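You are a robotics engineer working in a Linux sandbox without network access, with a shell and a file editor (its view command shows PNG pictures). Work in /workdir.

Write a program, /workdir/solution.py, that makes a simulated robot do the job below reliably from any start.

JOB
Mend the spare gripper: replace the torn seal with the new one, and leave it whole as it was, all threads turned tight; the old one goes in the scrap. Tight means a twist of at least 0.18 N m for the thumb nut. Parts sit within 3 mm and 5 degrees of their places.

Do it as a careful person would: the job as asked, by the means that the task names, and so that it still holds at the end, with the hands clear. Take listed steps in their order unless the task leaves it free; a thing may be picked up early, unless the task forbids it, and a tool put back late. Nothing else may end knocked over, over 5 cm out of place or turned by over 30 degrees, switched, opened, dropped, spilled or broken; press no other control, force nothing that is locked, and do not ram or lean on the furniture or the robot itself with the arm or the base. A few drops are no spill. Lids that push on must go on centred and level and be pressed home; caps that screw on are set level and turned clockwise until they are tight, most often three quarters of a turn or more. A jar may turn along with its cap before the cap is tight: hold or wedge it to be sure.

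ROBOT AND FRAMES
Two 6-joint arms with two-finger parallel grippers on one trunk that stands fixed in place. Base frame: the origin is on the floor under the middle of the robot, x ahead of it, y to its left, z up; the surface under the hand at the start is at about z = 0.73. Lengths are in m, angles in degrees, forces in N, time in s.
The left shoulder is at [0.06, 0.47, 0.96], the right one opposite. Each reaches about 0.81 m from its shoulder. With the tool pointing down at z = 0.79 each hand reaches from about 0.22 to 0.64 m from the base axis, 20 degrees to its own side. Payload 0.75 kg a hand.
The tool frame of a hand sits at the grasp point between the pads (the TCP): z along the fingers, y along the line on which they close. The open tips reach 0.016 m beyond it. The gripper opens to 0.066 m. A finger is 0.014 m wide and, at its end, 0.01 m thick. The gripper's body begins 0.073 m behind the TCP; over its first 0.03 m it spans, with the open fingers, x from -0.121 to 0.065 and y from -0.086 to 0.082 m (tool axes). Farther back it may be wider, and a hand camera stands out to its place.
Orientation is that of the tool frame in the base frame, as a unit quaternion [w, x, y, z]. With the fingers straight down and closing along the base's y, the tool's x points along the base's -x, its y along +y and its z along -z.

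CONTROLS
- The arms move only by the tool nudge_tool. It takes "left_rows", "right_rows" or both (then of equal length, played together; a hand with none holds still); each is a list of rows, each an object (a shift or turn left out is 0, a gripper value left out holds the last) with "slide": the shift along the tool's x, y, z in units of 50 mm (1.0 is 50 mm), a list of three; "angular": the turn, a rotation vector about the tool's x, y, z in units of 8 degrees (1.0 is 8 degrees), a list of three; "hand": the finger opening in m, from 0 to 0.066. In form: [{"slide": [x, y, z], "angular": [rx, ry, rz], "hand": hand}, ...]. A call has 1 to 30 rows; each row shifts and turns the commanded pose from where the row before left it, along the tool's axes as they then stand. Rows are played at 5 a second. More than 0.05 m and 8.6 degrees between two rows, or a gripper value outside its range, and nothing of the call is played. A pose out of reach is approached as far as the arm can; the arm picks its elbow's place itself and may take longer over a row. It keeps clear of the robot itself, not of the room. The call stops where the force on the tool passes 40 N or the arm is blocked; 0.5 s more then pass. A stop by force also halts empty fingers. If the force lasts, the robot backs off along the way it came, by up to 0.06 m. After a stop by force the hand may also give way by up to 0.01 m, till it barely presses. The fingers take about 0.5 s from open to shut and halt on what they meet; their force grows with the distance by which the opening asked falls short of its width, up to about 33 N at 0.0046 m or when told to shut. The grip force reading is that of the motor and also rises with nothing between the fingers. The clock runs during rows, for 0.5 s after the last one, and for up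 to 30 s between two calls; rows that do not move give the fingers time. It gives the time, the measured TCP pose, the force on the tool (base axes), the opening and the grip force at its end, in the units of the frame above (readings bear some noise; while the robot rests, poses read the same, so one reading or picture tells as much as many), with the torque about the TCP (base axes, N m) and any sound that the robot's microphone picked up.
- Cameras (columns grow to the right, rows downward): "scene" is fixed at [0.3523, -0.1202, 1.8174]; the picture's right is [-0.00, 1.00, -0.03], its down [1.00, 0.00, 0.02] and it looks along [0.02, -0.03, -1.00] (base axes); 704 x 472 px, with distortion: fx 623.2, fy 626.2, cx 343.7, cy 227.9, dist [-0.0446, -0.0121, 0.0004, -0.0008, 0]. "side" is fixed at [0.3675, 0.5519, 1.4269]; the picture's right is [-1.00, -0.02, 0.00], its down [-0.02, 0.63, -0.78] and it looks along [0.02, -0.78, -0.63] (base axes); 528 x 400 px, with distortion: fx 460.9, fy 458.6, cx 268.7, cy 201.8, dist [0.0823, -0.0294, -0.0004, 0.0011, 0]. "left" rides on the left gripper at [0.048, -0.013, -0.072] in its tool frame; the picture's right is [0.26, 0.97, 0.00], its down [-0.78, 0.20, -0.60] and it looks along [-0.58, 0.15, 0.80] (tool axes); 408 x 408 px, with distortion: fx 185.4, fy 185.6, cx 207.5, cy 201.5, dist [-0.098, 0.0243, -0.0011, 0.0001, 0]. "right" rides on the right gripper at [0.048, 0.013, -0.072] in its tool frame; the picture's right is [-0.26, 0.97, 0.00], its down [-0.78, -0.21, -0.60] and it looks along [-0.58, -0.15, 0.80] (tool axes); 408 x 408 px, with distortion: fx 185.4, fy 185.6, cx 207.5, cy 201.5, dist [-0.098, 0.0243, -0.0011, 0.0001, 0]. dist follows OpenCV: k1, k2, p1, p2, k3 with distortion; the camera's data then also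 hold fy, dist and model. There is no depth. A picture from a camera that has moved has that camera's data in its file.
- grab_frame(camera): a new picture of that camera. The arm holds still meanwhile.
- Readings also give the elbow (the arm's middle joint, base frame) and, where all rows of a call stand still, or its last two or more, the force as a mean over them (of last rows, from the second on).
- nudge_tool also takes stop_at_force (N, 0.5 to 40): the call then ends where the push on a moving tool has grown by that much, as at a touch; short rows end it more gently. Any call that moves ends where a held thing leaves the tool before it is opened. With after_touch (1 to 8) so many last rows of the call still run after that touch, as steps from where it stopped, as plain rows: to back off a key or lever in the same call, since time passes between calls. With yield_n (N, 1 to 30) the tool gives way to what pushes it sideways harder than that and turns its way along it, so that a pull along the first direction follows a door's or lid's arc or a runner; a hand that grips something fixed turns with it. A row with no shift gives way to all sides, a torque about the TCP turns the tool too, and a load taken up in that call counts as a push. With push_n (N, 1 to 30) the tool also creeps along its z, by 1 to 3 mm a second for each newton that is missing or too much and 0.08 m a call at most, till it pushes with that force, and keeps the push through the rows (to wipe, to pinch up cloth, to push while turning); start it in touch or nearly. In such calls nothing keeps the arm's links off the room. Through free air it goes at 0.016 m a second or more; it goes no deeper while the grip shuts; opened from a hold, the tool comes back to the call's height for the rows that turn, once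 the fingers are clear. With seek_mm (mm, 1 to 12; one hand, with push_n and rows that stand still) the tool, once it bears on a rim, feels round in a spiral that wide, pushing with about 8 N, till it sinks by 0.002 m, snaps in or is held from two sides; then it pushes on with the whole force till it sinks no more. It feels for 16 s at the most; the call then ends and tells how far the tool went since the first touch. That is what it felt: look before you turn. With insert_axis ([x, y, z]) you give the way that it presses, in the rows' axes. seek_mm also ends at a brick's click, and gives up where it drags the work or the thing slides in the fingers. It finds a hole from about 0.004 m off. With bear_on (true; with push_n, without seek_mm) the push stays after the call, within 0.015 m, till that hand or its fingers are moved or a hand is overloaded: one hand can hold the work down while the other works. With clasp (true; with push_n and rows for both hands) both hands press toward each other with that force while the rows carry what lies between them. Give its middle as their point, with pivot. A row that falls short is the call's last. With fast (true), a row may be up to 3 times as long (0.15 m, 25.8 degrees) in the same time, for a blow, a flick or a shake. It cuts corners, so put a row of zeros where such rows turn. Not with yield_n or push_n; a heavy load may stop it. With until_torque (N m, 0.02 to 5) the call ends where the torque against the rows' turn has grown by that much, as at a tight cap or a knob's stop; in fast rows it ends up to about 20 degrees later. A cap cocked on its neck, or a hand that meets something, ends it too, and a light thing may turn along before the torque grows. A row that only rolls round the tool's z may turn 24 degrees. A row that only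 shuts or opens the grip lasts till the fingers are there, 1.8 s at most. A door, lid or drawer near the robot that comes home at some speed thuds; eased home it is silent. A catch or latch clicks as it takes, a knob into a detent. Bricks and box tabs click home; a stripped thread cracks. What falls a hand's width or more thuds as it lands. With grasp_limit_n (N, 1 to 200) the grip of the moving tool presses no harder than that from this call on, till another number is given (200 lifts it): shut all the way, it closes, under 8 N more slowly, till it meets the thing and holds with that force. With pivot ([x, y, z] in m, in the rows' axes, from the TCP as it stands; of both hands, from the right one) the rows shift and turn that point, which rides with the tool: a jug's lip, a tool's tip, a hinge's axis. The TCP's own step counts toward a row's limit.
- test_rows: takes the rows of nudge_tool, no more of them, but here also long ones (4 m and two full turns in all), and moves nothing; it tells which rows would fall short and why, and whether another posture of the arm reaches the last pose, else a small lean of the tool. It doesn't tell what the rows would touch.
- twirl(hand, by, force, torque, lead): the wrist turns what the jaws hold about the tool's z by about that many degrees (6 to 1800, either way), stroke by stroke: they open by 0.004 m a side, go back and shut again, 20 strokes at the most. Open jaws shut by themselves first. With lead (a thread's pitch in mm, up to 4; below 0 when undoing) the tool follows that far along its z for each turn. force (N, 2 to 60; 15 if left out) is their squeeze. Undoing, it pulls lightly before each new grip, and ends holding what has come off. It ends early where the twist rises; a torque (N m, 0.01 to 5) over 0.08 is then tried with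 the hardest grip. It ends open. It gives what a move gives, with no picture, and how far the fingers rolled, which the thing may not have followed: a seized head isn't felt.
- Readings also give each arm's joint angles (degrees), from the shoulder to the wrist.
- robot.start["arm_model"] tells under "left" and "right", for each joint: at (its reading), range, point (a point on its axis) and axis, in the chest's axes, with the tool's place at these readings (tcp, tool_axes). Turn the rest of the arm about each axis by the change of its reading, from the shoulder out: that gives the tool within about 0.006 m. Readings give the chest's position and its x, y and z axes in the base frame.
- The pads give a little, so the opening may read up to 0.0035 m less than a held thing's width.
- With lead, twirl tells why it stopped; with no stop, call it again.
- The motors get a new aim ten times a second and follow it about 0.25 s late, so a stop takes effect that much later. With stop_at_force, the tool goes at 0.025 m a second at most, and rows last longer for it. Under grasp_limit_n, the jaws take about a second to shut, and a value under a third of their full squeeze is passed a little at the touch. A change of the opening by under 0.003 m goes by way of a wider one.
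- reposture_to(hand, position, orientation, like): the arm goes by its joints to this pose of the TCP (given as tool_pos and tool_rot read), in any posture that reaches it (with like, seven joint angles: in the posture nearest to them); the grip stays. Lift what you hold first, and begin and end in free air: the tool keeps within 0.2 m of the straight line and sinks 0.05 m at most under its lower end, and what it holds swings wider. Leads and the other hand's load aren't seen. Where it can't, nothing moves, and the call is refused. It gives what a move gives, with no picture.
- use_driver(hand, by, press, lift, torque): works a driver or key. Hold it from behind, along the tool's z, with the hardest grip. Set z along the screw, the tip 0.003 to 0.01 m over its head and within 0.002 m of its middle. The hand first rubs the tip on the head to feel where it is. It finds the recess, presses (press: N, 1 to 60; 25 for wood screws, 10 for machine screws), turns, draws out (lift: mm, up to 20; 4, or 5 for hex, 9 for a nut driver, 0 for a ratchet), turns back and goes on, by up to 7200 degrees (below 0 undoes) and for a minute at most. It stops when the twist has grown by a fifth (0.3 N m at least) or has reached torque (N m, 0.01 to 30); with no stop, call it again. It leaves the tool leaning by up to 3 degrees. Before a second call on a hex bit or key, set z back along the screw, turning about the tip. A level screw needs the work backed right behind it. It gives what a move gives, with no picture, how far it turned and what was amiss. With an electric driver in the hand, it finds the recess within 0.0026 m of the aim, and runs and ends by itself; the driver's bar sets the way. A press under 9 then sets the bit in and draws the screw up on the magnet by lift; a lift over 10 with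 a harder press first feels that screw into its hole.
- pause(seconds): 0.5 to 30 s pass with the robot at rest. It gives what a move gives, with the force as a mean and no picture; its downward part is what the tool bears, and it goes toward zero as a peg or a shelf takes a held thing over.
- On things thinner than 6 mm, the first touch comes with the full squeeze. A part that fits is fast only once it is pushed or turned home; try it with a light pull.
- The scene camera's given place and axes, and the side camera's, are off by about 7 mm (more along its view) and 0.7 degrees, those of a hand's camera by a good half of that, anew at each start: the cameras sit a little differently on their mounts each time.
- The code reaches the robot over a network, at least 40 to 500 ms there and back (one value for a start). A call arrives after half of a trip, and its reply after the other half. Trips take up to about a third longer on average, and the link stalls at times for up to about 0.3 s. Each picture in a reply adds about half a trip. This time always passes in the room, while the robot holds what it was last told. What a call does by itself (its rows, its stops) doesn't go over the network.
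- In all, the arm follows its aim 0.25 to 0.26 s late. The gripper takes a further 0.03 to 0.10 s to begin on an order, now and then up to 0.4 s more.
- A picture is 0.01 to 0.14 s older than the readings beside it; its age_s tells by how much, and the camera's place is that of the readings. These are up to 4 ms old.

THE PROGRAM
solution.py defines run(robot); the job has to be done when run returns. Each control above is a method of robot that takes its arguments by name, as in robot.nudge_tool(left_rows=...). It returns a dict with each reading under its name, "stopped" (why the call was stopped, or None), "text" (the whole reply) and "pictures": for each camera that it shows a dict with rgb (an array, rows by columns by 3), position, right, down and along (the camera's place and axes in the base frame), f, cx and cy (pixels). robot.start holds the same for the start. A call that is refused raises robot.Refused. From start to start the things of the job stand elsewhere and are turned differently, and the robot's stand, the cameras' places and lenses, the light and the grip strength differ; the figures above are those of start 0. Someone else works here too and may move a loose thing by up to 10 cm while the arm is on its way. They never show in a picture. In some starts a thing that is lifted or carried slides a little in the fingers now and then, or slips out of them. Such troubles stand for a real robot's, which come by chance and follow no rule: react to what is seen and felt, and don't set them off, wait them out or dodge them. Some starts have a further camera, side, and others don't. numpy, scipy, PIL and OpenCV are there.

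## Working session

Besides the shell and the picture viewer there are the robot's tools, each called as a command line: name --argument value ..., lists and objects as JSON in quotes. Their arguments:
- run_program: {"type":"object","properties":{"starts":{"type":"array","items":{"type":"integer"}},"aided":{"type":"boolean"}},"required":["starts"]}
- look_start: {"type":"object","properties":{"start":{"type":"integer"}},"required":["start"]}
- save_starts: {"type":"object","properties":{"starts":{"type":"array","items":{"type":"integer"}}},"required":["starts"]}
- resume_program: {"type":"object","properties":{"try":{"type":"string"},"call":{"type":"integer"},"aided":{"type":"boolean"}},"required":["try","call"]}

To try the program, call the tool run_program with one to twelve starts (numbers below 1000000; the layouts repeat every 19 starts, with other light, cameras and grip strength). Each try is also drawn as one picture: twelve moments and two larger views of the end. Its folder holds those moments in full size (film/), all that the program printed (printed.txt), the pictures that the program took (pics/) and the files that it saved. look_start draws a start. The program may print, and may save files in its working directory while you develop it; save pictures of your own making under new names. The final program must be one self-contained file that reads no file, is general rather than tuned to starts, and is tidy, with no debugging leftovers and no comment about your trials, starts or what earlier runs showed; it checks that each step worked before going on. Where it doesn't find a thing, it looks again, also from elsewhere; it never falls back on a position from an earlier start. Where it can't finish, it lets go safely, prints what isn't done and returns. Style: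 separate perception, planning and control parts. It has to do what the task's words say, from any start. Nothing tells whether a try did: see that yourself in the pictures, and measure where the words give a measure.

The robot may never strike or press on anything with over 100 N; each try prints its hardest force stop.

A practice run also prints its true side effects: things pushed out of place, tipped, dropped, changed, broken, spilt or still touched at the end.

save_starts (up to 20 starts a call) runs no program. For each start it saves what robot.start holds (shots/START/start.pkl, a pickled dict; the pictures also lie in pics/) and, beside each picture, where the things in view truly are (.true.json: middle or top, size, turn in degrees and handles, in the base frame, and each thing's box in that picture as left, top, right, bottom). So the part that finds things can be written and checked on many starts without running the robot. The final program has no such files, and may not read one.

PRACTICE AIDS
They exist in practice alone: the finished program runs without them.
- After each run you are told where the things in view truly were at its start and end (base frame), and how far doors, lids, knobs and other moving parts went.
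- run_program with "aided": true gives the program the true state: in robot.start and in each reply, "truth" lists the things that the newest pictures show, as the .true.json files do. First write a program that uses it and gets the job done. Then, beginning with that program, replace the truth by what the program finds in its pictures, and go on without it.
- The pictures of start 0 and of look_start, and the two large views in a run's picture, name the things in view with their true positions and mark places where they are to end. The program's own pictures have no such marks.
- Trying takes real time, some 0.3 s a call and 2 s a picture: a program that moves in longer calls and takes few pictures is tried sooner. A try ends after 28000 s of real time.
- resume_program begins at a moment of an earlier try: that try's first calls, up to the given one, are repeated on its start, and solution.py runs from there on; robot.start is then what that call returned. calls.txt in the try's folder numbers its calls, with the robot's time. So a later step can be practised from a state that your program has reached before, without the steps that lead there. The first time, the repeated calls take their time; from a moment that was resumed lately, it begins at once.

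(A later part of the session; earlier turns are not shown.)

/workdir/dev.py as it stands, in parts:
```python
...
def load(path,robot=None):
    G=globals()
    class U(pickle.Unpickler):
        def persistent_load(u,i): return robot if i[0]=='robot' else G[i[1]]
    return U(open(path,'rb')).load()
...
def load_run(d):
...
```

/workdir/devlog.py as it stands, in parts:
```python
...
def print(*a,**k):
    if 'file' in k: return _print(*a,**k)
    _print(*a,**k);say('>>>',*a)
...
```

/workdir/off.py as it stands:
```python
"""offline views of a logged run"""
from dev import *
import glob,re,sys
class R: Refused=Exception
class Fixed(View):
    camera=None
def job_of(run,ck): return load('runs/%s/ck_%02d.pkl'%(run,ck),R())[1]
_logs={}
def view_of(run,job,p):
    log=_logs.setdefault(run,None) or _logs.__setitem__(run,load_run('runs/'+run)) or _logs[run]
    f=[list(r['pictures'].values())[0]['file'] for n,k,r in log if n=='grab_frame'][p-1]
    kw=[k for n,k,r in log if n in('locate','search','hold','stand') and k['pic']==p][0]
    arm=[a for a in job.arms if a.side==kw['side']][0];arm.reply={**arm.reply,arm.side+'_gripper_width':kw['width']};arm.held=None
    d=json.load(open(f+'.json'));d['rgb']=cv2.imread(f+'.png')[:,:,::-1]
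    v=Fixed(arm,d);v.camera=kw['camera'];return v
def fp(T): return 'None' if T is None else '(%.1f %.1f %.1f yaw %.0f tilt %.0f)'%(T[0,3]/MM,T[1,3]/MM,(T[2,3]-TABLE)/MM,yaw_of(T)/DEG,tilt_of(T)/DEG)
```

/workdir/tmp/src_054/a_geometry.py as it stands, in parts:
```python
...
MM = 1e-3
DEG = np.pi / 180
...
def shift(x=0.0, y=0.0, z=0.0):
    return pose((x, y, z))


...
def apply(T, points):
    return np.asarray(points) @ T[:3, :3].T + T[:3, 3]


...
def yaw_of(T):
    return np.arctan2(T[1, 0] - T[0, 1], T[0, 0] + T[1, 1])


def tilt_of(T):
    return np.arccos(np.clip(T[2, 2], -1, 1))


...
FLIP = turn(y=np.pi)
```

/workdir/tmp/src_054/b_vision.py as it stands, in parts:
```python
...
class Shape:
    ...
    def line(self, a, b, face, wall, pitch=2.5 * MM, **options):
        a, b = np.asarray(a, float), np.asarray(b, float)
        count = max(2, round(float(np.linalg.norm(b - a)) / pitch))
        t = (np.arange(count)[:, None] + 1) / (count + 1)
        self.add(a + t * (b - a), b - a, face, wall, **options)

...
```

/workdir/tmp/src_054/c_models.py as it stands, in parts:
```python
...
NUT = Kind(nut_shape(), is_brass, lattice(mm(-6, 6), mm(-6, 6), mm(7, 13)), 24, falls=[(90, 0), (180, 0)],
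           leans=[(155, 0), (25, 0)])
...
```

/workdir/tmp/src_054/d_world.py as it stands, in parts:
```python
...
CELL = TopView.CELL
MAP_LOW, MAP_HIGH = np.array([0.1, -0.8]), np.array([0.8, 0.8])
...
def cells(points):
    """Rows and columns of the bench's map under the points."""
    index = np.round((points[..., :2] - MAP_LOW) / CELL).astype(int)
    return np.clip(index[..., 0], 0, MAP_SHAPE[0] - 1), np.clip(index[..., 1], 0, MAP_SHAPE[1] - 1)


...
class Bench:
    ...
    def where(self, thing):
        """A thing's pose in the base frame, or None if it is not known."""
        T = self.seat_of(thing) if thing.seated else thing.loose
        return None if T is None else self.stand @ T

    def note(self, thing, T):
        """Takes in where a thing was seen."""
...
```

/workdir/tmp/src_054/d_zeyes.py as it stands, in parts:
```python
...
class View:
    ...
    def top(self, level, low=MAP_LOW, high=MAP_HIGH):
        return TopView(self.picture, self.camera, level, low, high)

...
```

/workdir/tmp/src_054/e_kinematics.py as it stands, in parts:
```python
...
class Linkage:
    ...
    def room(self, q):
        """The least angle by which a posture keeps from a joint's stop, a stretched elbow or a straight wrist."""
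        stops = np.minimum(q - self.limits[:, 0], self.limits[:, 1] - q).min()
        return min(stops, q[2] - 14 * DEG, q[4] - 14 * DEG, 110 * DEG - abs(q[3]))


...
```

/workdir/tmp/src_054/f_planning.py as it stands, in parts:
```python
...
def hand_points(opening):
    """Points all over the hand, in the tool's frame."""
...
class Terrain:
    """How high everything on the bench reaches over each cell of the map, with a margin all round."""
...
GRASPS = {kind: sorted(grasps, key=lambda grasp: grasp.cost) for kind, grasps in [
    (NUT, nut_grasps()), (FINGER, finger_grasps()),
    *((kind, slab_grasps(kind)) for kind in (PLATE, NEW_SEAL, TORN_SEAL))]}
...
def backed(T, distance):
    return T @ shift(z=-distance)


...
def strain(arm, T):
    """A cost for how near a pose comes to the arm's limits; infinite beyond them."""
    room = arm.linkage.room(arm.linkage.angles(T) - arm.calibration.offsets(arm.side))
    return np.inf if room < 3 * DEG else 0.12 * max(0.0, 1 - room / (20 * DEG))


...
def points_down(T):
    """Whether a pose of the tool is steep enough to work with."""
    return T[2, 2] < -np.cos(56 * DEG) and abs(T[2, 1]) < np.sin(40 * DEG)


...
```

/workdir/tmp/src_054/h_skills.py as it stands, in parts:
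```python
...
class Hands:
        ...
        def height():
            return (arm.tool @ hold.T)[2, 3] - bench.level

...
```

run_program --starts '[162,163,164,165,166,167,168,169,170,171,172,173]'

```text
start 162: the program ran to its end; ended at 1073 s after 415 calls; force stops 0; side effects: none; picture: runs/055_start162/film.png
truly, at the start (base frame, m): seal middle [0.369, 0.078, 0.749], turned -100.0 degrees; cover plate middle [0.364, -0.13, 0.856], turned -90.0 degrees; thumb nut middle [0.364, -0.067, 0.869], turned -90.0 degrees; gripper finger middle [0.364, -0.107, 0.901], turned -90.0 degrees; thumb nut middle [0.364, -0.193, 0.869], turned -90.0 degrees; gripper finger middle [0.364, -0.153, 0.901], turned 90.0 degrees; torn seal middle [0.364, -0.13, 0.847], turned -90.0 degrees; scrap top [0.454, -0.4, 0.733], turned -90.0 degrees; seal block middle [0.369, 0.078, 0.737], turned -100.0 degrees; scrap tray middle [0.454, -0.4, 0.745], turned -90.0 degrees; leaflet middle [0.638, -0.074, 0.863], turned -87.0 degrees
truly, at the end (base frame, m): seal middle [0.363, -0.131, 0.847], turned -90.0 degrees; cover plate middle [0.363, -0.13, 0.856], turned -90.0 degrees; thumb nut middle [0.364, -0.067, 0.869], turned -117.0 degrees; gripper finger middle [0.364, -0.107, 0.901], turned -90.0 degrees; thumb nut middle [0.364, -0.193, 0.869], turned -108.0 degrees; gripper finger middle [0.364, -0.153, 0.901], turned 90.0 degrees; torn seal middle [0.457, -0.399, 0.739], turned -90.0 degrees; scrap top [0.457, -0.399, 0.733], turned -90.0 degrees; garnish board middle [0.299, 0.445, 0.803], turned 0.0 degrees; garnish board middle [0.299, 0.49, 0.803], turned 0.0 degrees; garnish board middle [0.299, 0.535, 0.803], turned 0.0 degrees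; beaker middle [0.464, 0.445, 0.771], turned 90.0 degrees; board block middle [0.299, 0.49, 0.743], turned -90.0 degrees; scrap tray middle [0.457, -0.399, 0.745], turned -90.0 degrees; beaker middle [0.464, 0.545, 0.771], turned 90.0 degrees; seal block middle [0.369, 0.078, 0.737], turned -100.0 degrees

start 163: the program ran to its end; ended at 992 s after 414 calls; force stops 0; side effects: none; picture: runs/055_start163/film.png
truly, at the start (base frame, m): seal middle [0.324, 0.02, 0.749], turned -110.0 degrees; cover plate middle [0.364, -0.13, 0.856], turned -90.0 degrees; thumb nut middle [0.364, -0.067, 0.869], turned -90.0 degrees; gripper finger middle [0.364, -0.107, 0.901], turned -90.0 degrees; thumb nut middle [0.364, -0.193, 0.869], turned -90.0 degrees; gripper finger middle [0.364, -0.153, 0.901], turned 90.0 degrees; torn seal middle [0.364, -0.13, 0.847], turned -90.0 degrees; scrap top [0.454, -0.4, 0.733], turned -90.0 degrees; seal block middle [0.324, 0.02, 0.737], turned -110.0 degrees; leaflet middle [0.636, -0.017, 0.863], turned -83.0 degrees; scrap tray middle [0.454, -0.4, 0.745], turned -90.0 degrees
truly, at the end (base frame, m): seal middle [0.364, -0.129, 0.847], turned -90.0 degrees; cover plate middle [0.363, -0.131, 0.856], turned -90.0 degrees; thumb nut middle [0.364, -0.067, 0.869], turned -112.0 degrees; gripper finger middle [0.364, -0.107, 0.901], turned -90.0 degrees; thumb nut middle [0.364, -0.193, 0.869], turned -106.0 degrees; gripper finger middle [0.364, -0.153, 0.901], turned 90.0 degrees; torn seal middle [0.46, -0.403, 0.739], turned -91.0 degrees; scrap top [0.459, -0.4, 0.733], turned -90.0 degrees; beaker middle [0.464, 0.445, 0.771], turned 90.0 degrees; scrap tray middle [0.459, -0.4, 0.745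], turned -90.0 degrees

start 164: the program ran to its end; ended at 1148 s after 417 calls; force stops 1, the hardest at 40 N; side effects: none; picture: runs/055_start164/film.png
truly, at the start (base frame, m): seal middle [0.354, 0.119, 0.749], turned -78.0 degrees; cover plate middle [0.364, -0.13, 0.856], turned -90.0 degrees; thumb nut middle [0.364, -0.067, 0.869], turned -90.0 degrees; gripper finger middle [0.364, -0.107, 0.901], turned -90.0 degrees; thumb nut middle [0.364, -0.193, 0.869], turned -90.0 degrees; gripper finger middle [0.364, -0.153, 0.901], turned 90.0 degrees; torn seal middle [0.364, -0.13, 0.847], turned -90.0 degrees; scrap top [0.454, -0.4, 0.733], turned -90.0 degrees; seal block middle [0.354, 0.119, 0.737], turned -78.0 degrees; scrap tray middle [0.454, -0.4, 0.745], turned -90.0 degrees; leaflet middle [0.645, -0.199, 0.863], turned -87.0 degrees
truly, at the end (base frame, m): seal middle [0.363, -0.13, 0.847], turned -90.0 degrees; cover plate middle [0.364, -0.131, 0.856], turned -90.0 degrees; thumb nut middle [0.364, -0.067, 0.869], turned -59.0 degrees; gripper finger middle [0.494, -0.215, 0.769], turned -87.0 degrees; thumb nut middle [0.664, -0.571, 0.738], turned -157.0 degrees; gripper finger middle [0.334, -0.501, 0.769], turned 30.0 degrees; torn seal middle [0.459, -0.398, 0.739], turned -90.0 degrees; scrap top [0.464, -0.399, 0.733], turned -90.0 degrees; scrap tray middle [0.464, -0.399, 0.745], turned -90.0 degrees; seal block middle [0.355, 0.119, 0.737], turned -78.0 degrees; leaflet middle [0.645, -0.199, 0.863], turned -87.0 degrees
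trying again: the thumb nut is not where it was
trying again: there is no way to take the thumb nut
trying again: there is no way to take the thumb nut
trying again: there is no way to take the thumb nut
trying again: there is no way to take the thumb nut
trying again: there is no way to take the thumb nut
trying again: there is no way to take the thumb nut
trying again: there is no way to take the thumb nut
trying again: there is no way to take the thumb nut
trying again: there is no way to take the thumb nut
trying again: there is no way to take the thumb nut
trying again: there is no way to take the thumb nut
trying again: there is no way to take the thumb nut
trying again: there is no way to take the thumb nut
trying again: there is no way to take the thumb nut
trying again: there is no way to take the thumb nut
trying again: there is no way to take the thumb nut
trying again: there is no way to take the thumb nut
trying again: there is no way to take the thumb nut
trying again: there is no way to take the thumb nut
trying again: there is no way to take the thumb nut
trying again: there is no way to take the thumb nut
trying again: there is no way to take the thumb nut
stopped: the thumb nut could not be brought to the seat
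not done: thumb nut to the seat
not done: finger to the seat
not done: finger to the seat

start 165: the program ran to its end; ended at 981 s after 413 calls; force stops 0; side effects: none; picture: runs/055_start165/film.png
truly, at the start (base frame, m): seal middle [0.469, 0.1, 0.749], turned -60.0 degrees; cover plate middle [0.414, -0.13, 0.856], turned -90.0 degrees; thumb nut middle [0.414, -0.067, 0.869], turned -90.0 degrees; gripper finger middle [0.414, -0.107, 0.901], turned -90.0 degrees; thumb nut middle [0.414, -0.193, 0.869], turned -90.0 degrees; gripper finger middle [0.414, -0.153, 0.901], turned 90.0 degrees; torn seal middle [0.414, -0.13, 0.847], turned -90.0 degrees; scrap top [0.504, -0.4, 0.733], turned -90.0 degrees; seal block middle [0.469, 0.1, 0.737], turned -60.0 degrees; scrap tray middle [0.504, -0.4, 0.745], turned -90.0 degrees; leaflet middle [0.698, -0.176, 0.863], turned -96.0 degrees; garnish board middle [0.349, 0.445, 0.803], turned 0.0 degrees
truly, at the end (base frame, m): seal middle [0.414, -0.129, 0.847], turned -90.0 degrees; cover plate middle [0.414, -0.131, 0.856], turned -90.0 degrees; thumb nut middle [0.414, -0.067, 0.869], turned -159.0 degrees; gripper finger middle [0.414, -0.107, 0.901], turned -90.0 degrees; thumb nut middle [0.414, -0.193, 0.869], turned -100.0 degrees; gripper finger middle [0.414, -0.153, 0.901], turned 90.0 degrees; torn seal middle [0.508, -0.398, 0.739], turned -90.0 degrees; scrap top [0.511, -0.399, 0.733], turned -90.0 degrees; garnish board middle [0.349, 0.445, 0.803], turned 0.0 degrees; garnish board middle [0.349, 0.49, 0.803], turned 0.0 degrees; board block middle [0.349, 0.49, 0.743], turned -90.0 degrees; beaker middle [0.514, 0.445, 0.771], turned 90.0 degrees;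 scrap tray middle [0.511, -0.399, 0.745], turned -90.0 degrees; beaker middle [0.514, 0.545, 0.771], turned 90.0 degrees; seal block middle [0.469, 0.1, 0.737], turned -60.0 degrees

start 166: the program ran to its end; ended at 1004 s after 400 calls; force stops 0; side effects: none; picture: runs/055_start166/film.png
truly, at the start (base frame, m): seal middle [0.372, 0.09, 0.749], turned -115.0 degrees; cover plate middle [0.414, -0.13, 0.856], turned -90.0 degrees; thumb nut middle [0.414, -0.067, 0.869], turned -90.0 degrees; gripper finger middle [0.414, -0.107, 0.901], turned -90.0 degrees; thumb nut middle [0.414, -0.193, 0.869], turned -90.0 degrees; gripper finger middle [0.414, -0.153, 0.901], turned 90.0 degrees; torn seal middle [0.414, -0.13, 0.847], turned -90.0 degrees; scrap top [0.504, -0.4, 0.733], turned -90.0 degrees; seal block middle [0.372, 0.09, 0.737], turned -115.0 degrees; scrap tray middle [0.504, -0.4, 0.745], turned -90.0 degrees
truly, at the end (base frame, m): seal middle [0.414, -0.13, 0.847], turned -90.0 degrees; cover plate middle [0.413, -0.131, 0.856], turned -90.0 degrees; thumb nut middle [0.414, -0.067, 0.869], turned -140.0 degrees; gripper finger middle [0.414, -0.107, 0.901], turned -90.0 degrees; thumb nut middle [0.414, -0.193, 0.869], turned -106.0 degrees; gripper finger middle [0.414, -0.153, 0.901], turned 90.0 degrees; torn seal middle [0.506, -0.399, 0.739], turned -90.0 degrees; scrap top [0.504, -0.4, 0.733], turned -90.0 degrees; garnish board middle [0.349, 0.445, 0.803], turned 0.0 degrees; garnish board middle [0.349, 0.49, 0.803], turned 0.0 degrees; board block middle [0.349, 0.49, 0.743], turned -90.0 degrees; beaker middle [0.514, 0.445, 0.771], turned 90.0 degrees; scrap tray middle [0.504, -0.4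, 0.745], turned -90.0 degrees; seal block middle [0.371, 0.09, 0.737], turned -115.0 degrees

start 167: the program ran to its end; ended at 900 s after 402 calls; force stops 0; side effects: none; picture: runs/055_start167/film.png
truly, at the start (base frame, m): seal middle [0.373, 0.084, 0.749], turned -66.0 degrees; cover plate middle [0.414, -0.13, 0.856], turned -90.0 degrees; thumb nut middle [0.414, -0.067, 0.869], turned -90.0 degrees; gripper finger middle [0.414, -0.107, 0.901], turned -90.0 degrees; thumb nut middle [0.414, -0.193, 0.869], turned -90.0 degrees; gripper finger middle [0.414, -0.153, 0.901], turned 90.0 degrees; torn seal middle [0.414, -0.13, 0.847], turned -90.0 degrees; scrap top [0.504, -0.4, 0.733], turned -90.0 degrees; seal block middle [0.373, 0.084, 0.737], turned -66.0 degrees; scrap tray middle [0.504, -0.4, 0.745], turned -90.0 degrees; leaflet middle [0.682, -0.028, 0.863], turned -92.0 degrees
truly, at the end (base frame, m): seal middle [0.413, -0.131, 0.847], turned -90.0 degrees; cover plate middle [0.415, -0.13, 0.856], turned -90.0 degrees; thumb nut middle [0.414, -0.067, 0.869], turned -123.0 degrees; gripper finger middle [0.414, -0.107, 0.901], turned -89.0 degrees; thumb nut middle [0.414, -0.193, 0.869], turned -114.0 degrees; gripper finger middle [0.414, -0.153, 0.901], turned 91.0 degrees; torn seal middle [0.507, -0.397, 0.739], turned -90.0 degrees; scrap top [0.511, -0.4, 0.733], turned -90.0 degrees; garnish board middle [0.349, 0.445, 0.803], turned 0.0 degrees; board block middle [0.349, 0.49, 0.743], turned -90.0 degrees; beaker middle [0.514, 0.445, 0.771], turned 90.0 degrees; scrap tray middle [0.511, -0.4, 0.745], turned -90.0 degrees; seal block middle [0.372, 0.083, 0.737], turned -66.0 degrees

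start 168: the program ran to its end; ended at 1013 s after 412 calls; force stops 0; side effects: none; picture: runs/055_start168/film.png
truly, at the start (base frame, m): seal middle [0.509, 0.111, 0.749], turned -89.0 degrees; cover plate middle [0.414, -0.13, 0.856], turned -90.0 degrees; thumb nut middle [0.414, -0.067, 0.869], turned -90.0 degrees; gripper finger middle [0.414, -0.107, 0.901], turned -90.0 degrees; thumb nut middle [0.414, -0.193, 0.869], turned -90.0 degrees; gripper finger middle [0.414, -0.153, 0.901], turned 90.0 degrees; torn seal middle [0.414, -0.13, 0.847], turned -90.0 degrees; scrap top [0.504, -0.4, 0.733], turned -90.0 degrees; seal block middle [0.509, 0.111, 0.737], turned -89.0 degrees; scrap tray middle [0.504, -0.4, 0.745], turned -90.0 degrees; leaflet middle [0.716, -0.101, 0.863], turned -87.0 degrees
truly, at the end (base frame, m): seal middle [0.414, -0.13, 0.847], turned -90.0 degrees; cover plate middle [0.414, -0.129, 0.856], turned -90.0 degrees; thumb nut middle [0.414, -0.067, 0.869], turned -98.0 degrees; gripper finger middle [0.414, -0.107, 0.901], turned -89.0 degrees; thumb nut middle [0.414, -0.193, 0.869], turned -52.0 degrees; gripper finger middle [0.414, -0.153, 0.901], turned 90.0 degrees; torn seal middle [0.498, -0.399, 0.739], turned -90.0 degrees; scrap top [0.499, -0.4, 0.733], turned -90.0 degrees; garnish board middle [0.349, 0.445, 0.803], turned 0.0 degrees; garnish board middle [0.349, 0.49, 0.803], turned 0.0 degrees; garnish board middle [0.349, 0.535, 0.803], turned 0.0 degrees; board block middle [0.349, 0.49, 0.743], turned -90.0 degrees; beaker middle [0.514, 0.445, 0.771], turned 90.0 degrees; scrap tray middle [0.499, -0.4, 0.745], turned -90.0 degrees; beaker middle [0.514, 0.545,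 0.771], turned 90.0 degrees; seal block middle [0.509, 0.111, 0.737], turned -89.0 degrees
trying again: the cover plate slipped out of the jaws

start 169: the program ran to its end; ended at 1018 s after 399 calls; force stops 0; side effects: none; picture: runs/055_start169/film.png
truly, at the start (base frame, m): seal middle [0.479, 0.078, 0.749], turned -113.0 degrees; cover plate middle [0.414, -0.13, 0.856], turned -90.0 degrees; thumb nut middle [0.414, -0.067, 0.869], turned -90.0 degrees; gripper finger middle [0.414, -0.107, 0.901], turned -90.0 degrees; thumb nut middle [0.414, -0.193, 0.869], turned -90.0 degrees; gripper finger middle [0.414, -0.153, 0.901], turned 90.0 degrees; torn seal middle [0.414, -0.13, 0.847], turned -90.0 degrees; scrap top [0.363, -0.274, 0.733], turned 144.0 degrees; seal block middle [0.479, 0.078, 0.737], turned -113.0 degrees; scrap tray middle [0.363, -0.274, 0.745], turned 144.0 degrees; garnish board middle [0.349, 0.445, 0.803], turned 0.0 degrees; leaflet middle [0.687, -0.105, 0.863], turned -81.0 degrees
truly, at the end (base frame, m): seal middle [0.413, -0.131, 0.847], turned -90.0 degrees; cover plate middle [0.414, -0.13, 0.856], turned -90.0 degrees; thumb nut middle [0.414, -0.067, 0.869], turned -56.0 degrees; gripper finger middle [0.414, -0.107, 0.901], turned -89.0 degrees; thumb nut middle [0.414, -0.193, 0.869], turned -61.0 degrees; gripper finger middle [0.414, -0.153, 0.901], turned 91.0 degrees; torn seal middle [0.376, -0.282, 0.739], turned -35.0 degrees; scrap top [0.37, -0.273, 0.733], turned 150.0 degrees; garnish board middle [0.349, 0.445, 0.803], turned 0.0 degrees; scrap tray middle [0.37, -0.273, 0.745], turned 150.0 degrees; board block middle [0.349, 0.49, 0.743], turned -90.0 degrees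; beaker middle [0.514, 0.445, 0.771], turned 90.0 degrees; beaker middle [0.514, 0.545, 0.771], turned 90.0 degrees

start 170: the program ran to its end; ended at 915 s after 389 calls; force stops 1, the hardest at 40 N; side effects: none; picture: runs/055_start170/film.png
truly, at the start (base frame, m): seal middle [0.415, 0.107, 0.749], turned -129.0 degrees; cover plate middle [0.364, -0.18, 0.856], turned -90.0 degrees; thumb nut middle [0.364, -0.117, 0.869], turned -90.0 degrees; gripper finger middle [0.364, -0.157, 0.901], turned -90.0 degrees; thumb nut middle [0.364, -0.243, 0.869], turned -90.0 degrees; gripper finger middle [0.364, -0.203, 0.901], turned 90.0 degrees; torn seal middle [0.364, -0.18, 0.847], turned -90.0 degrees; scrap top [0.454, -0.45, 0.733], turned -90.0 degrees; scrap tray middle [0.454, -0.45, 0.745], turned -90.0 degrees; seal block middle [0.415, 0.107, 0.737], turned -129.0 degrees; leaflet middle [0.672, -0.092, 0.863], turned -89.0 degrees
truly, at the end (base frame, m): seal middle [0.364, -0.18, 0.847], turned 90.0 degrees; cover plate middle [0.364, -0.181, 0.856], turned -90.0 degrees; thumb nut middle [0.364, -0.117, 0.869], turned -83.0 degrees; gripper finger middle [0.364, -0.157, 0.901], turned -89.0 degrees; thumb nut middle [0.364, -0.243, 0.869], turned -105.0 degrees; gripper finger middle [0.364, -0.203, 0.901], turned 90.0 degrees; torn seal middle [0.46, -0.451, 0.739], turned -90.0 degrees; scrap top [0.462, -0.45, 0.733], turned -90.0 degrees; garnish board middle [0.299, 0.395, 0.803], turned 0.0 degrees; garnish board middle [0.299, 0.44, 0.803], turned 0.0 degrees; garnish board middle [0.299, 0.485, 0.803], turned 0.0 degrees; board block middle [0.299, 0.44, 0.743], turned -90.0 degrees; beaker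 middle [0.464, 0.395, 0.771], turned 90.0 degrees; beaker middle [0.464, 0.495, 0.771], turned 90.0 degrees; scrap tray middle [0.462, -0.45, 0.745], turned -90.0 degrees; seal block middle [0.414, 0.107, 0.737], turned -129.0 degrees

start 171: the program ran to its end; ended at 958 s after 417 calls; force stops 0; side effects: none; picture: runs/055_start171/film.png
truly, at the start (base frame, m): seal middle [0.376, 0.017, 0.749], turned -83.0 degrees; cover plate middle [0.414, -0.13, 0.856], turned -90.0 degrees; thumb nut middle [0.414, -0.067, 0.869], turned -90.0 degrees; gripper finger middle [0.414, -0.107, 0.901], turned -90.0 degrees; thumb nut middle [0.414, -0.193, 0.869], turned -90.0 degrees; gripper finger middle [0.414, -0.153, 0.901], turned 90.0 degrees; torn seal middle [0.414, -0.13, 0.847], turned -90.0 degrees; scrap top [0.504, -0.4, 0.733], turned -90.0 degrees; seal block middle [0.376, 0.017, 0.737], turned -83.0 degrees; leaflet middle [0.675, -0.026, 0.863], turned -104.0 degrees
truly, at the end (base frame, m): seal middle [0.415, -0.13, 0.847], turned -90.0 degrees; cover plate middle [0.414, -0.13, 0.856], turned -90.0 degrees; thumb nut middle [0.414, -0.067, 0.869], turned -96.0 degrees; gripper finger middle [0.414, -0.107, 0.901], turned -89.0 degrees; thumb nut middle [0.414, -0.193, 0.869], turned 53.0 degrees; gripper finger middle [0.414, -0.153, 0.901], turned 90.0 degrees; torn seal middle [0.503, -0.402, 0.739], turned -90.0 degrees; scrap top [0.498, -0.4, 0.733], turned -90.0 degrees; garnish board middle [0.349, 0.445, 0.803], turned 0.0 degrees; garnish board middle [0.349, 0.49, 0.803], turned 0.0 degrees; garnish board middle [0.349, 0.535, 0.803], turned 0.0 degrees; board block middle [0.349, 0.49, 0.743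], turned -90.0 degrees; beaker middle [0.514, 0.445, 0.771], turned 90.0 degrees; scrap tray middle [0.498, -0.4, 0.745], turned -90.0 degrees; beaker middle [0.514, 0.545, 0.771], turned 90.0 degrees

start 172: the program ran to its end; ended at 1016 s after 402 calls; force stops 0; side effects: none; picture: runs/055_start172/film.png
truly, at the start (base frame, m): seal middle [0.413, 0.12, 0.749], turned -93.0 degrees; cover plate middle [0.414, -0.13, 0.856], turned -90.0 degrees; thumb nut middle [0.414, -0.067, 0.869], turned -90.0 degrees; gripper finger middle [0.414, -0.107, 0.901], turned -90.0 degrees; thumb nut middle [0.414, -0.193, 0.869], turned -90.0 degrees; gripper finger middle [0.414, -0.153, 0.901], turned 90.0 degrees; torn seal middle [0.414, -0.13, 0.847], turned -90.0 degrees; scrap top [0.504, -0.4, 0.733], turned -90.0 degrees; seal block middle [0.413, 0.12, 0.737], turned -93.0 degrees; scrap tray middle [0.504, -0.4, 0.745], turned -90.0 degrees; leaflet middle [0.7, -0.045, 0.863], turned -93.0 degrees
truly, at the end (base frame, m): seal middle [0.414, -0.131, 0.847], turned -90.0 degrees; cover plate middle [0.414, -0.13, 0.856], turned -90.0 degrees; thumb nut middle [0.414, -0.067, 0.869], turned -58.0 degrees; gripper finger middle [0.414, -0.107, 0.901], turned -89.0 degrees; thumb nut middle [0.414, -0.193, 0.869], turned -129.0 degrees; gripper finger middle [0.414, -0.153, 0.901], turned 90.0 degrees; torn seal middle [0.51, -0.399, 0.739], turned -90.0 degrees; scrap top [0.511, -0.4, 0.733], turned -90.0 degrees; garnish board middle [0.349, 0.445, 0.803], turned 0.0 degrees; garnish board middle [0.349, 0.49, 0.803], turned 0.0 degrees; garnish board middle [0.349, 0.535, 0.803], turned 0.0 degrees; board block middle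 [0.349, 0.49, 0.743], turned -90.0 degrees; beaker middle [0.514, 0.445, 0.771], turned 90.0 degrees; scrap tray middle [0.511, -0.4, 0.745], turned -90.0 degrees; beaker middle [0.514, 0.545, 0.771], turned 90.0 degrees; seal block middle [0.414, 0.12, 0.737], turned -93.0 degrees

start 173: the program ran to its end; ended at 958 s after 391 calls; force stops 0; side effects: none; picture: runs/055_start173/film.png
truly, at the start (base frame, m): seal middle [0.375, 0.037, 0.749], turned -87.0 degrees; cover plate middle [0.364, -0.18, 0.856], turned -90.0 degrees; thumb nut middle [0.364, -0.117, 0.869], turned -90.0 degrees; gripper finger middle [0.364, -0.157, 0.901], turned -90.0 degrees; thumb nut middle [0.364, -0.243, 0.869], turned -90.0 degrees; gripper finger middle [0.364, -0.203, 0.901], turned 90.0 degrees; torn seal middle [0.364, -0.18, 0.847], turned -90.0 degrees; scrap top [0.454, -0.45, 0.733], turned -90.0 degrees; seal block middle [0.375, 0.037, 0.737], turned -87.0 degrees; scrap tray middle [0.454, -0.45, 0.745], turned -90.0 degrees; leaflet middle [0.654, -0.135, 0.863], turned -85.0 degrees
truly, at the end (base frame, m): seal middle [0.364, -0.18, 0.847], turned -90.0 degrees; cover plate middle [0.365, -0.18, 0.856], turned -90.0 degrees; thumb nut middle [0.364, -0.117, 0.869], turned -71.0 degrees; gripper finger middle [0.364, -0.157, 0.901], turned -89.0 degrees; thumb nut middle [0.364, -0.243, 0.869], turned -103.0 degrees; gripper finger middle [0.364, -0.203, 0.901], turned 91.0 degrees; torn seal middle [0.46, -0.449, 0.739], turned -91.0 degrees; scrap top [0.461, -0.45, 0.733], turned -90.0 degrees; garnish board middle [0.299, 0.395, 0.803], turned 0.0 degrees; garnish board middle [0.299, 0.44, 0.803], turned 0.0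 degrees; beaker middle [0.464, 0.395, 0.771], turned 90.0 degrees; board block middle [0.299, 0.44, 0.743], turned -90.0 degrees; beaker middle [0.464, 0.495, 0.771], turned 90.0 degrees; scrap tray middle [0.461, -0.45, 0.745], turned -90.0 degrees; seal block middle [0.375, 0.037, 0.737], turned -87.0 degrees
```

```bash
cd /workdir && ls runs/055_start164 runs/055_start164/pics | head -150 | tr '\n' ' '; grep -n -i "stop" runs/055_start164/calls.txt | head; sed -n '1,5p;350,417p' runs/055_start164/calls.txt | cut -c1-160
```

```text
runs/055_start164: calls.txt film film.png pics printed.txt solution.py  runs/055_start164/pics: 000_left.json 000_left.png 000_right.json 000_right.png 000_scene.json 000_scene.png 000_side.json 000_side.png 002_right.json 002_right.png 005_left.json 005_left.png 007_right.json 007_right.png 010_right.json 010_right.png 014_right.json 014_right.png 018_left.json 018_left.png 021_left.json 021_left.png 025_right.json 025_right.png 039_right.json 039_right.png 043_right.json 043_right.png 055_right.json 055_right.png 058_right.json 058_right.png 122_right.json 122_right.png 124_right.json 124_right.png 177_right.json 177_right.png 180_right.json 180_right.png 193_right.json 193_right.png 195_right.json 195_right.png 201_right.json 201_right.png 207_right.json 207_right.png 211_left.json 211_left.png 220_left.json 220_left.png 224_right.json 224_right.png 231_right.json 231_right.png 245_right.json 245_right.png 248_right.json 248_right.png 255_right.json 255_right.png 268_right.json 268_right.png 270_right.json 270_right.png 277_right.json 277_right.png 284_right.json 284_right.png 286_right.json 286_right.png 353_right.json 353_right.png 356_right.json 356_right.png 361_right.json 361_right.png 364_right.json 364_right.png 371_right.json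 371_right.png 384_right.json 384_right.png 386_right.json 386_right.png 388_right.json 388_right.png 390_right.json 390_right.png 392_right.json 392_right.png 395_right.json 395_right.png 397_right.json 397_right.png 401_right.json 401_right.png 403_right.json 403_right.png 406_right.json 406_right.png 408_right.json 408_right.png 410_right.json 410_right.png 412_right.json 412_right.png 414_right.json 414_right.png 416_right.json 416_right.png 419_right.json 419_right.png 422_right.json 422_right.png 426_right.json 426_right.png 428_right.json 428_right.png 430_right.json 430_right.png 432_right.json 432_right.png 435_right.json 435_right.png 437_right.json 437_right.png 439_right.json 439_right.png 441_right.json 441_right.png 443_right.json 443_right.png 445_right.json 445_right.png 448_right.json 448_right.png 450_right.json 450_right.png 452_right.json 1 2.1 s nudge_tool
2 2.2 s grab_frame
3 6.8 s nudge_tool
4 6.9 s grab_frame
5 10.7 s nudge_tool
350 846.5 s nudge_tool
351 846.5 s grab_frame
352 857.6 s nudge_tool
353 857.8 s grab_frame
354 869.3 s nudge_tool
355 869.4 s grab_frame
356 878.1 s nudge_tool
357 878.1 s grab_frame
358 887.6 s nudge_tool
359 887.7 s grab_frame
360 897.5 s nudge_tool
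361 897.6 s grab_frame
362 901.7 s nudge_tool
363 901.8 s grab_frame
364 909.8 s nudge_tool
365 909.9 s grab_frame
366 917.3 s nudge_tool
367 917.4 s grab_frame
368 927.5 s nudge_tool
369 928.3 s nudge_tool
370 928.4 s grab_frame
371 936.1 s nudge_tool
372 938.7 s nudge_tool
373 942.5 s nudge_tool
374 942.6 s grab_frame
375 947.8 s nudge_tool
376 947.9 s grab_frame
377 956.2 s nudge_tool
378 956.2 s grab_frame
379 963.6 s nudge_tool
380 963.7 s grab_frame
381 973.5 s nudge_tool
382 973.6 s grab_frame
383 984.2 s nudge_tool
384 984.2 s grab_frame
385 989.1 s nudge_tool
386 989.1 s grab_frame
387 997.9 s nudge_tool
388 998.1 s grab_frame
389 1005.6 s nudge_tool
390 1005.7 s grab_frame
391 1016.4 s nudge_tool
392 1016.4 s grab_frame
393 1027.4 s nudge_tool
394 1027.4 s grab_frame
395 1035.4 s nudge_tool
396 1035.5 s grab_frame
397 1046.5 s nudge_tool
398 1046.6 s grab_frame
399 1057.4 s nudge_tool
400 1057.5 s grab_frame
401 1067.9 s nudge_tool
402 1068.0 s grab_frame
403 1077.9 s nudge_tool
404 1078.0 s grab_frame
405 1088.6 s nudge_tool
406 1088.7 s grab_frame
407 1099.7 s nudge_tool
408 1099.7 s grab_frame
409 1108.9 s nudge_tool
410 1109.0 s grab_frame
411 1120.4 s nudge_tool
412 1120.5 s grab_frame
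413 1128.6 s nudge_tool
414 1128.7 s grab_frame
415 1137.3 s nudge_tool
416 1137.4 s grab_frame
417 1147.8 s nudge_tool
```

View /workdir/runs/055_start164/film.png

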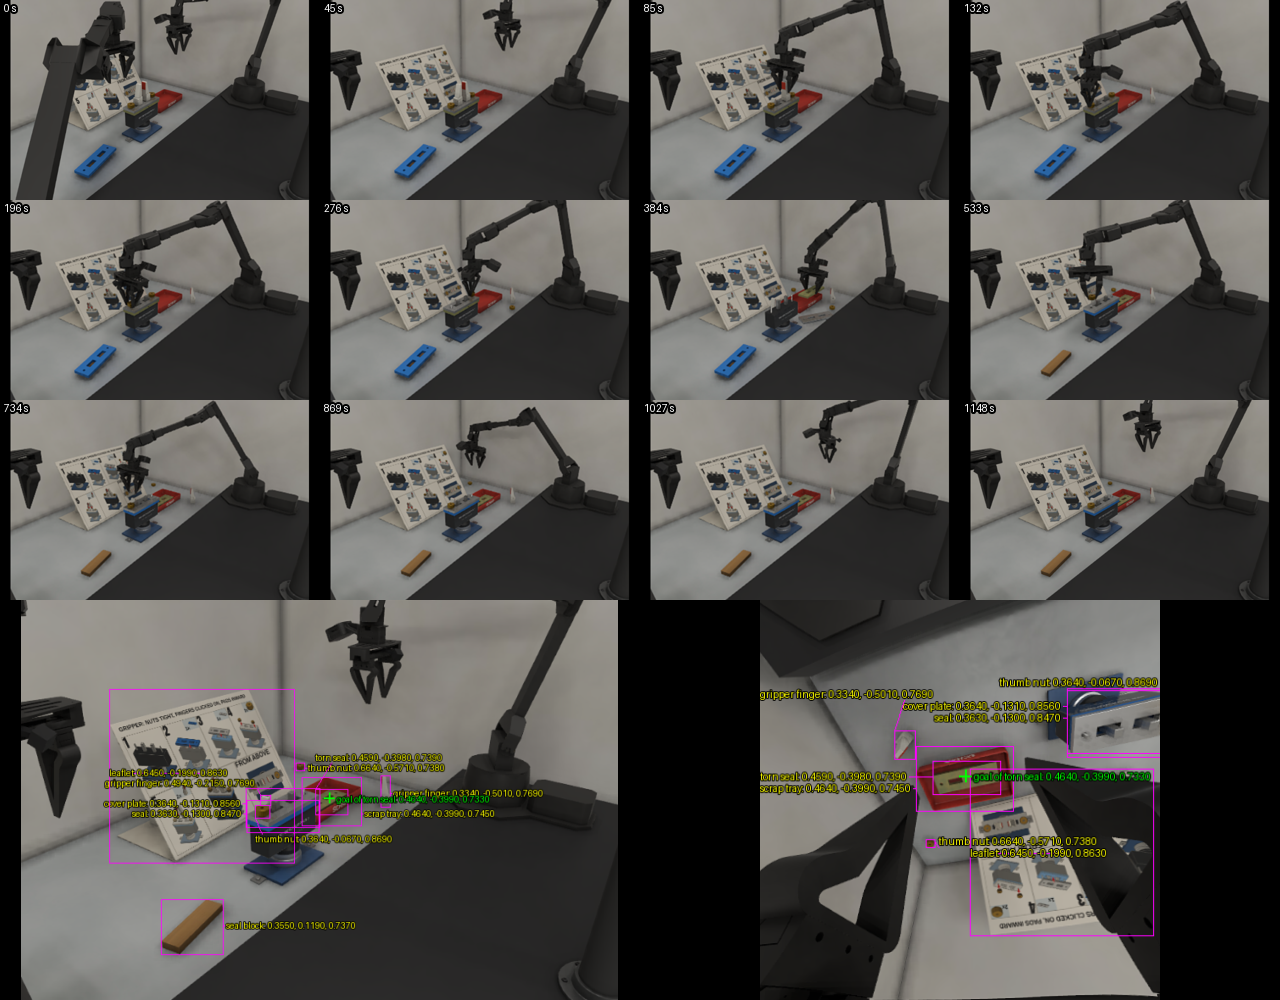

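```bash
cd /workdir && python3 - <<'E'
import cv2,json,numpy as np
ims=[]
for n in ('122','177','353','356','361','364'):
    f='runs/055_start164/pics/%s_right'%n
    im=cv2.imread(f+'.png');d=json.load(open(f+'.json'));print(n,np.round(d['position'],3))
    cv2.putText(im,n,(5,20),0,.6,(0,255,255),2);ims.append(im)
cv2.imwrite('tmp/m72.png',np.vstack([np.hstack(ims[:3]),np.hstack(ims[3:])]))
E
```

```text
122 [ 0.312 -0.382  0.868]
177 [ 0.635 -0.488  0.865]
353 [ 0.42  -0.062  0.994]
356 [ 0.647 -0.476  0.86 ]
361 [ 0.539 -0.483  1.003]
364 [ 0.508 -0.175  0.926]
```

View /workdir/tmp/m72.png

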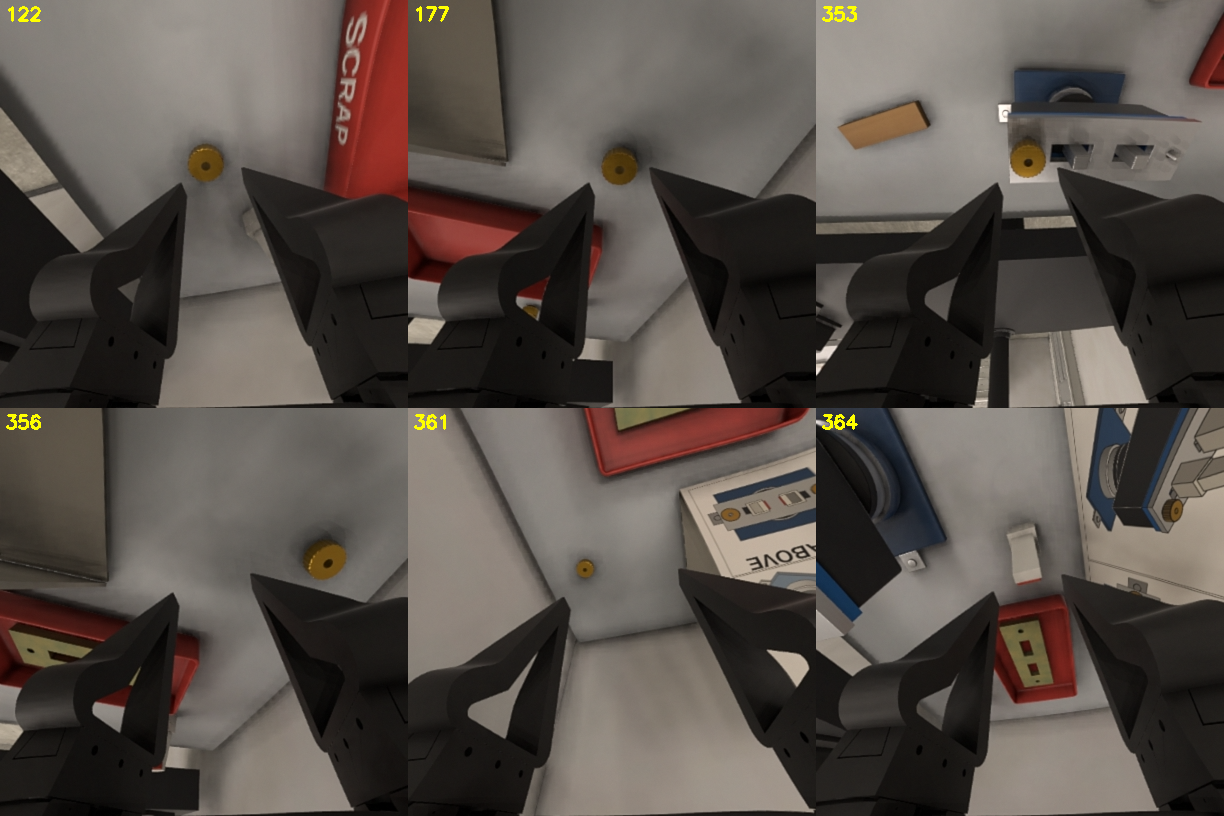

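```bash
cd /workdir && cat > t72.py <<'E'
from off import *
from collections import Counter
job=job_of('054_start12',8);b=job.bench;th=b.nuts[0]
print([(t.name,t.seated,fp(b.where(t))) for t in b.things])
T=shift(.662,-.571,b.level)
b.note(th,T);ter=Terrain(b,th)
for arm in job.arms[:1]:
    c=Counter();rows=[]
    for g in GRASPS[NUT]:
      for al in NUT.alike:
        Tt=T@al@g.T
        if not points_down(Tt): continue
        pts=hand_points(g.opening)
        short=max(0.0,1.5*MM-ter.room(Tt,pts))/-Tt[2,2]
        st=max(strain(arm,Tt),strain(arm,backed(Tt,45*MM)))
        P=apply(Tt,pts);z=P[:,2]-ter.level-ter.height[cells(P)];j=z.argmin()
        if st<np.inf: rows.append((round(P[:,1].min()/MM),round(short/MM),round(tilt_of(Tt@FLIP)/DEG),round(yaw_of(Tt@FLIP)/DEG),np.round(P[j]/MM),round(st,2)))
        c[(short>g.spare,st==np.inf)]+=1
    print(c)
    for r in sorted(rows,key=lambda r:-r[0])[:25]: print(r)
print(len(NUT.alike))
# wall from the picture
import json
for n,px in (('361',[(470-408,430-408),(565-408,630-408),(575-408,642-408),(690-408,625-408)]),):
    f='runs/055_start164/pics/%s_right'%n
    d=json.load(open(f+'.json'))
    K=np.array([[d['f'],0,d['cx']],[0,d['fy'],d['cy']],[0,0,1]])
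    for p in px+[(585-408,568-408)]:
        u=cv2.undistortPoints(np.float32([[p]]),K,np.array(d['dist'])).ravel()
        r=u[0]*np.array(d['right'])+u[1]*np.array(d['down'])+np.array(d['along'])
        print(p,np.round(np.array(d['position'])+r*(0.73-d['position'][2])/r[2],3))
E
python3 t72.py
```

```text
[('finger', np.False_, '(491.2 -205.6 -0.4 yaw 1 tilt 0)'), ('finger', np.False_, '(327.1 -501.2 -0.4 yaw 120 tilt 0)'), ('thumb nut', np.False_, '(550.0 -498.6 -0.4 yaw 0 tilt 0)'), ('thumb nut', np.False_, '(296.1 -424.4 -0.4 yaw 0 tilt 0)'), ('cover plate', np.True_, '(361.6 -131.2 121.6 yaw -0 tilt 0)'), ('torn seal', np.False_, '(454.7 -397.1 3.7 yaw -1 tilt 0)'), ('new seal', np.True_, '(361.6 -131.2 111.6 yaw -0 tilt 0)'), ('scrap tray', False, '(453.1 -400.0 -0.4 yaw -1 tilt 0)')]
Counter({(np.True_, True): 352, (np.True_, np.False_): 152})
(-589, 301, 42, 105, array([ 653., -422.,  715.]), np.float64(0.1))
(-594, 246, 35, 105, array([ 653., -420.,  733.]), np.float64(0.09))
(-595, 244, 42, 120, array([ 683., -431.,  795.]), np.float64(0.05))
(-595, 315, 49, 120, array([ 680., -426.,  781.]), np.float64(0.06))
(-595, 375, 55, -60, array([ 679., -425.,  773.]), np.float64(0.07))
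(-595, 382, 55, 120, array([ 678., -423.,  769.]), np.float64(0.07))
(-602, 213, 28, 105, array([ 652., -417.,  751.]), np.float64(0.09))
(-603, 138, 35, 120, array([ 614., -428.,  733.]), np.float64(0.05))
(-603, 244, 55, 135, array([ 639., -424.,  769.]), np.float64(0.03))
(-605, 309, 49, -60, array([ 682., -429.,  785.]), np.float64(0.06))
(-605, 237, 55, -45, array([ 641., -426.,  773.]), np.float64(0.03))
(-606, 208, 28, 105, array([ 653., -421.,  751.]), np.float64(0.09))
(-609, 195, 49, 135, array([ 642., -426.,  781.]), np.float64(0.03))
(-609, 112, 28, 120, array([ 612., -425.,  751.]), np.float64(0.05))
(-612, 107, 28, 120, array([ 614., -428.,  751.]), np.float64(0.05))
(-612, 189, 49, -45, array([ 644., -429.,  785.]), np.float64(0.03))
(-614, 173, 20, 105, array([ 653., -420.,  772.]), np.float64(0.1))
(-616, 1587, 42, 135, array([ 583., -616.,  825.]), np.float64(0.02))
(-617, 1510, 42, -75, array([ 643., -617.,  882.]), np.float64(0.1))
(-618, 1248, 20, 105, array([ 655., -615.,  832.]), np.float64(0.1))
(-620, 1510, 42, -60, array([ 656., -620.,  882.]), np.float64(0.05))
(-620, 1582, 42, -45, array([ 586., -619.,  829.]), np.float64(0.02))
(-620, 1252, 20, 120, array([ 589., -620.,  828.]), np.float64(0.06))
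(-623, 1252, 20, 120, array([ 600., -618.,  828.]), np.float64(0.07))
(-624, 1445, 35, 135, array([ 583., -617.,  820.]), np.float64(0.02))
24
(62, 22) [ 0.45 -0.63  0.73]
(157, 222) [ 0.76 -0.65  0.73]
(167, 234) [ 0.79 -0.65  0.73]
(282, 217) [ 0.82 -0.41  0.73]
(177, 160) [ 0.64 -0.56  0.73]
```

```bash
cd /workdir && cat > t73.py <<'E'
from off import *
ims=[]
for run in ('054_start12','054_start21','054_start47','054_start53'):
    job=job_of(run,8);b=job.bench
    log=load_run('runs/'+run)
    ks=[k for n,k,r in log if n in('locate','search','stand')]
    k=min(ks,key=lambda k:k['camera'][1,3]-.5*k['camera'][2,3]*0)
    # widest views
    for k in (sorted(ks,key=lambda k:k['camera'][1,3]-1.2*k['camera'][2,3])[0],k):
        v=view_of(run,job,k['pic']);top=v.top(b.level)
        im=np.uint8(np.clip(top.lab[...,0]*2.55,0,255));im=cv2.cvtColor(im,cv2.COLOR_GRAY2BGR)[:,:200].copy()
        im=cv2.resize(im,None,fx=1.5,fy=1.5)
        for y in (-.62,-.65,-.70):
            x=int((y-MAP_LOW[1])/CELL*1.5)
            for r in range(0,525,40): cv2.line(im,(x,r),(x,r+6),(0,0,255),1)
        cv2.putText(im,run[4:],(5,15),0,.5,(0,255,255),1);ims.append(im)
cv2.imwrite('tmp/m73.png',np.vstack([np.hstack(ims[0::2]),np.hstack(ims[1::2])]))
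E
python3 t73.py; ls runs | grep -E "^04[4-9]|^05" | cut -d_ -f1 | uniq -c; grep -l "not where it was" runs/0{39,4[0-9],55}_start1[0-9][0-9]/printed.txt | wc -l; grep -h "not where\|slipped" runs/*_start1[0-9][0-9]/printed.txt | sort | uniq -c
```

```text
      1 044
      1 045
     12 046
     12 047
     12 048
      1 049
      6 050
      6 051
      6 052
      8 053
      8 054
     12 055
19
      1     raise Trouble(f"the {thing.name} is not where it was")
      1 <run_path>.Trouble: the torn seal is not where it was
      9 trying again: the cover plate is not where it was
      7 trying again: the cover plate slipped out of the jaws
      3 trying again: the finger is not where it was
      2 trying again: the finger slipped out of the jaws
      2 trying again: the new seal is not where it was
      1 trying again: the new seal slipped out of the jaws
      2 trying again: the scrap tray is not where it was
     22 trying again: the thumb nut is not where it was
      9 trying again: the thumb nut slipped out of the jaws
```

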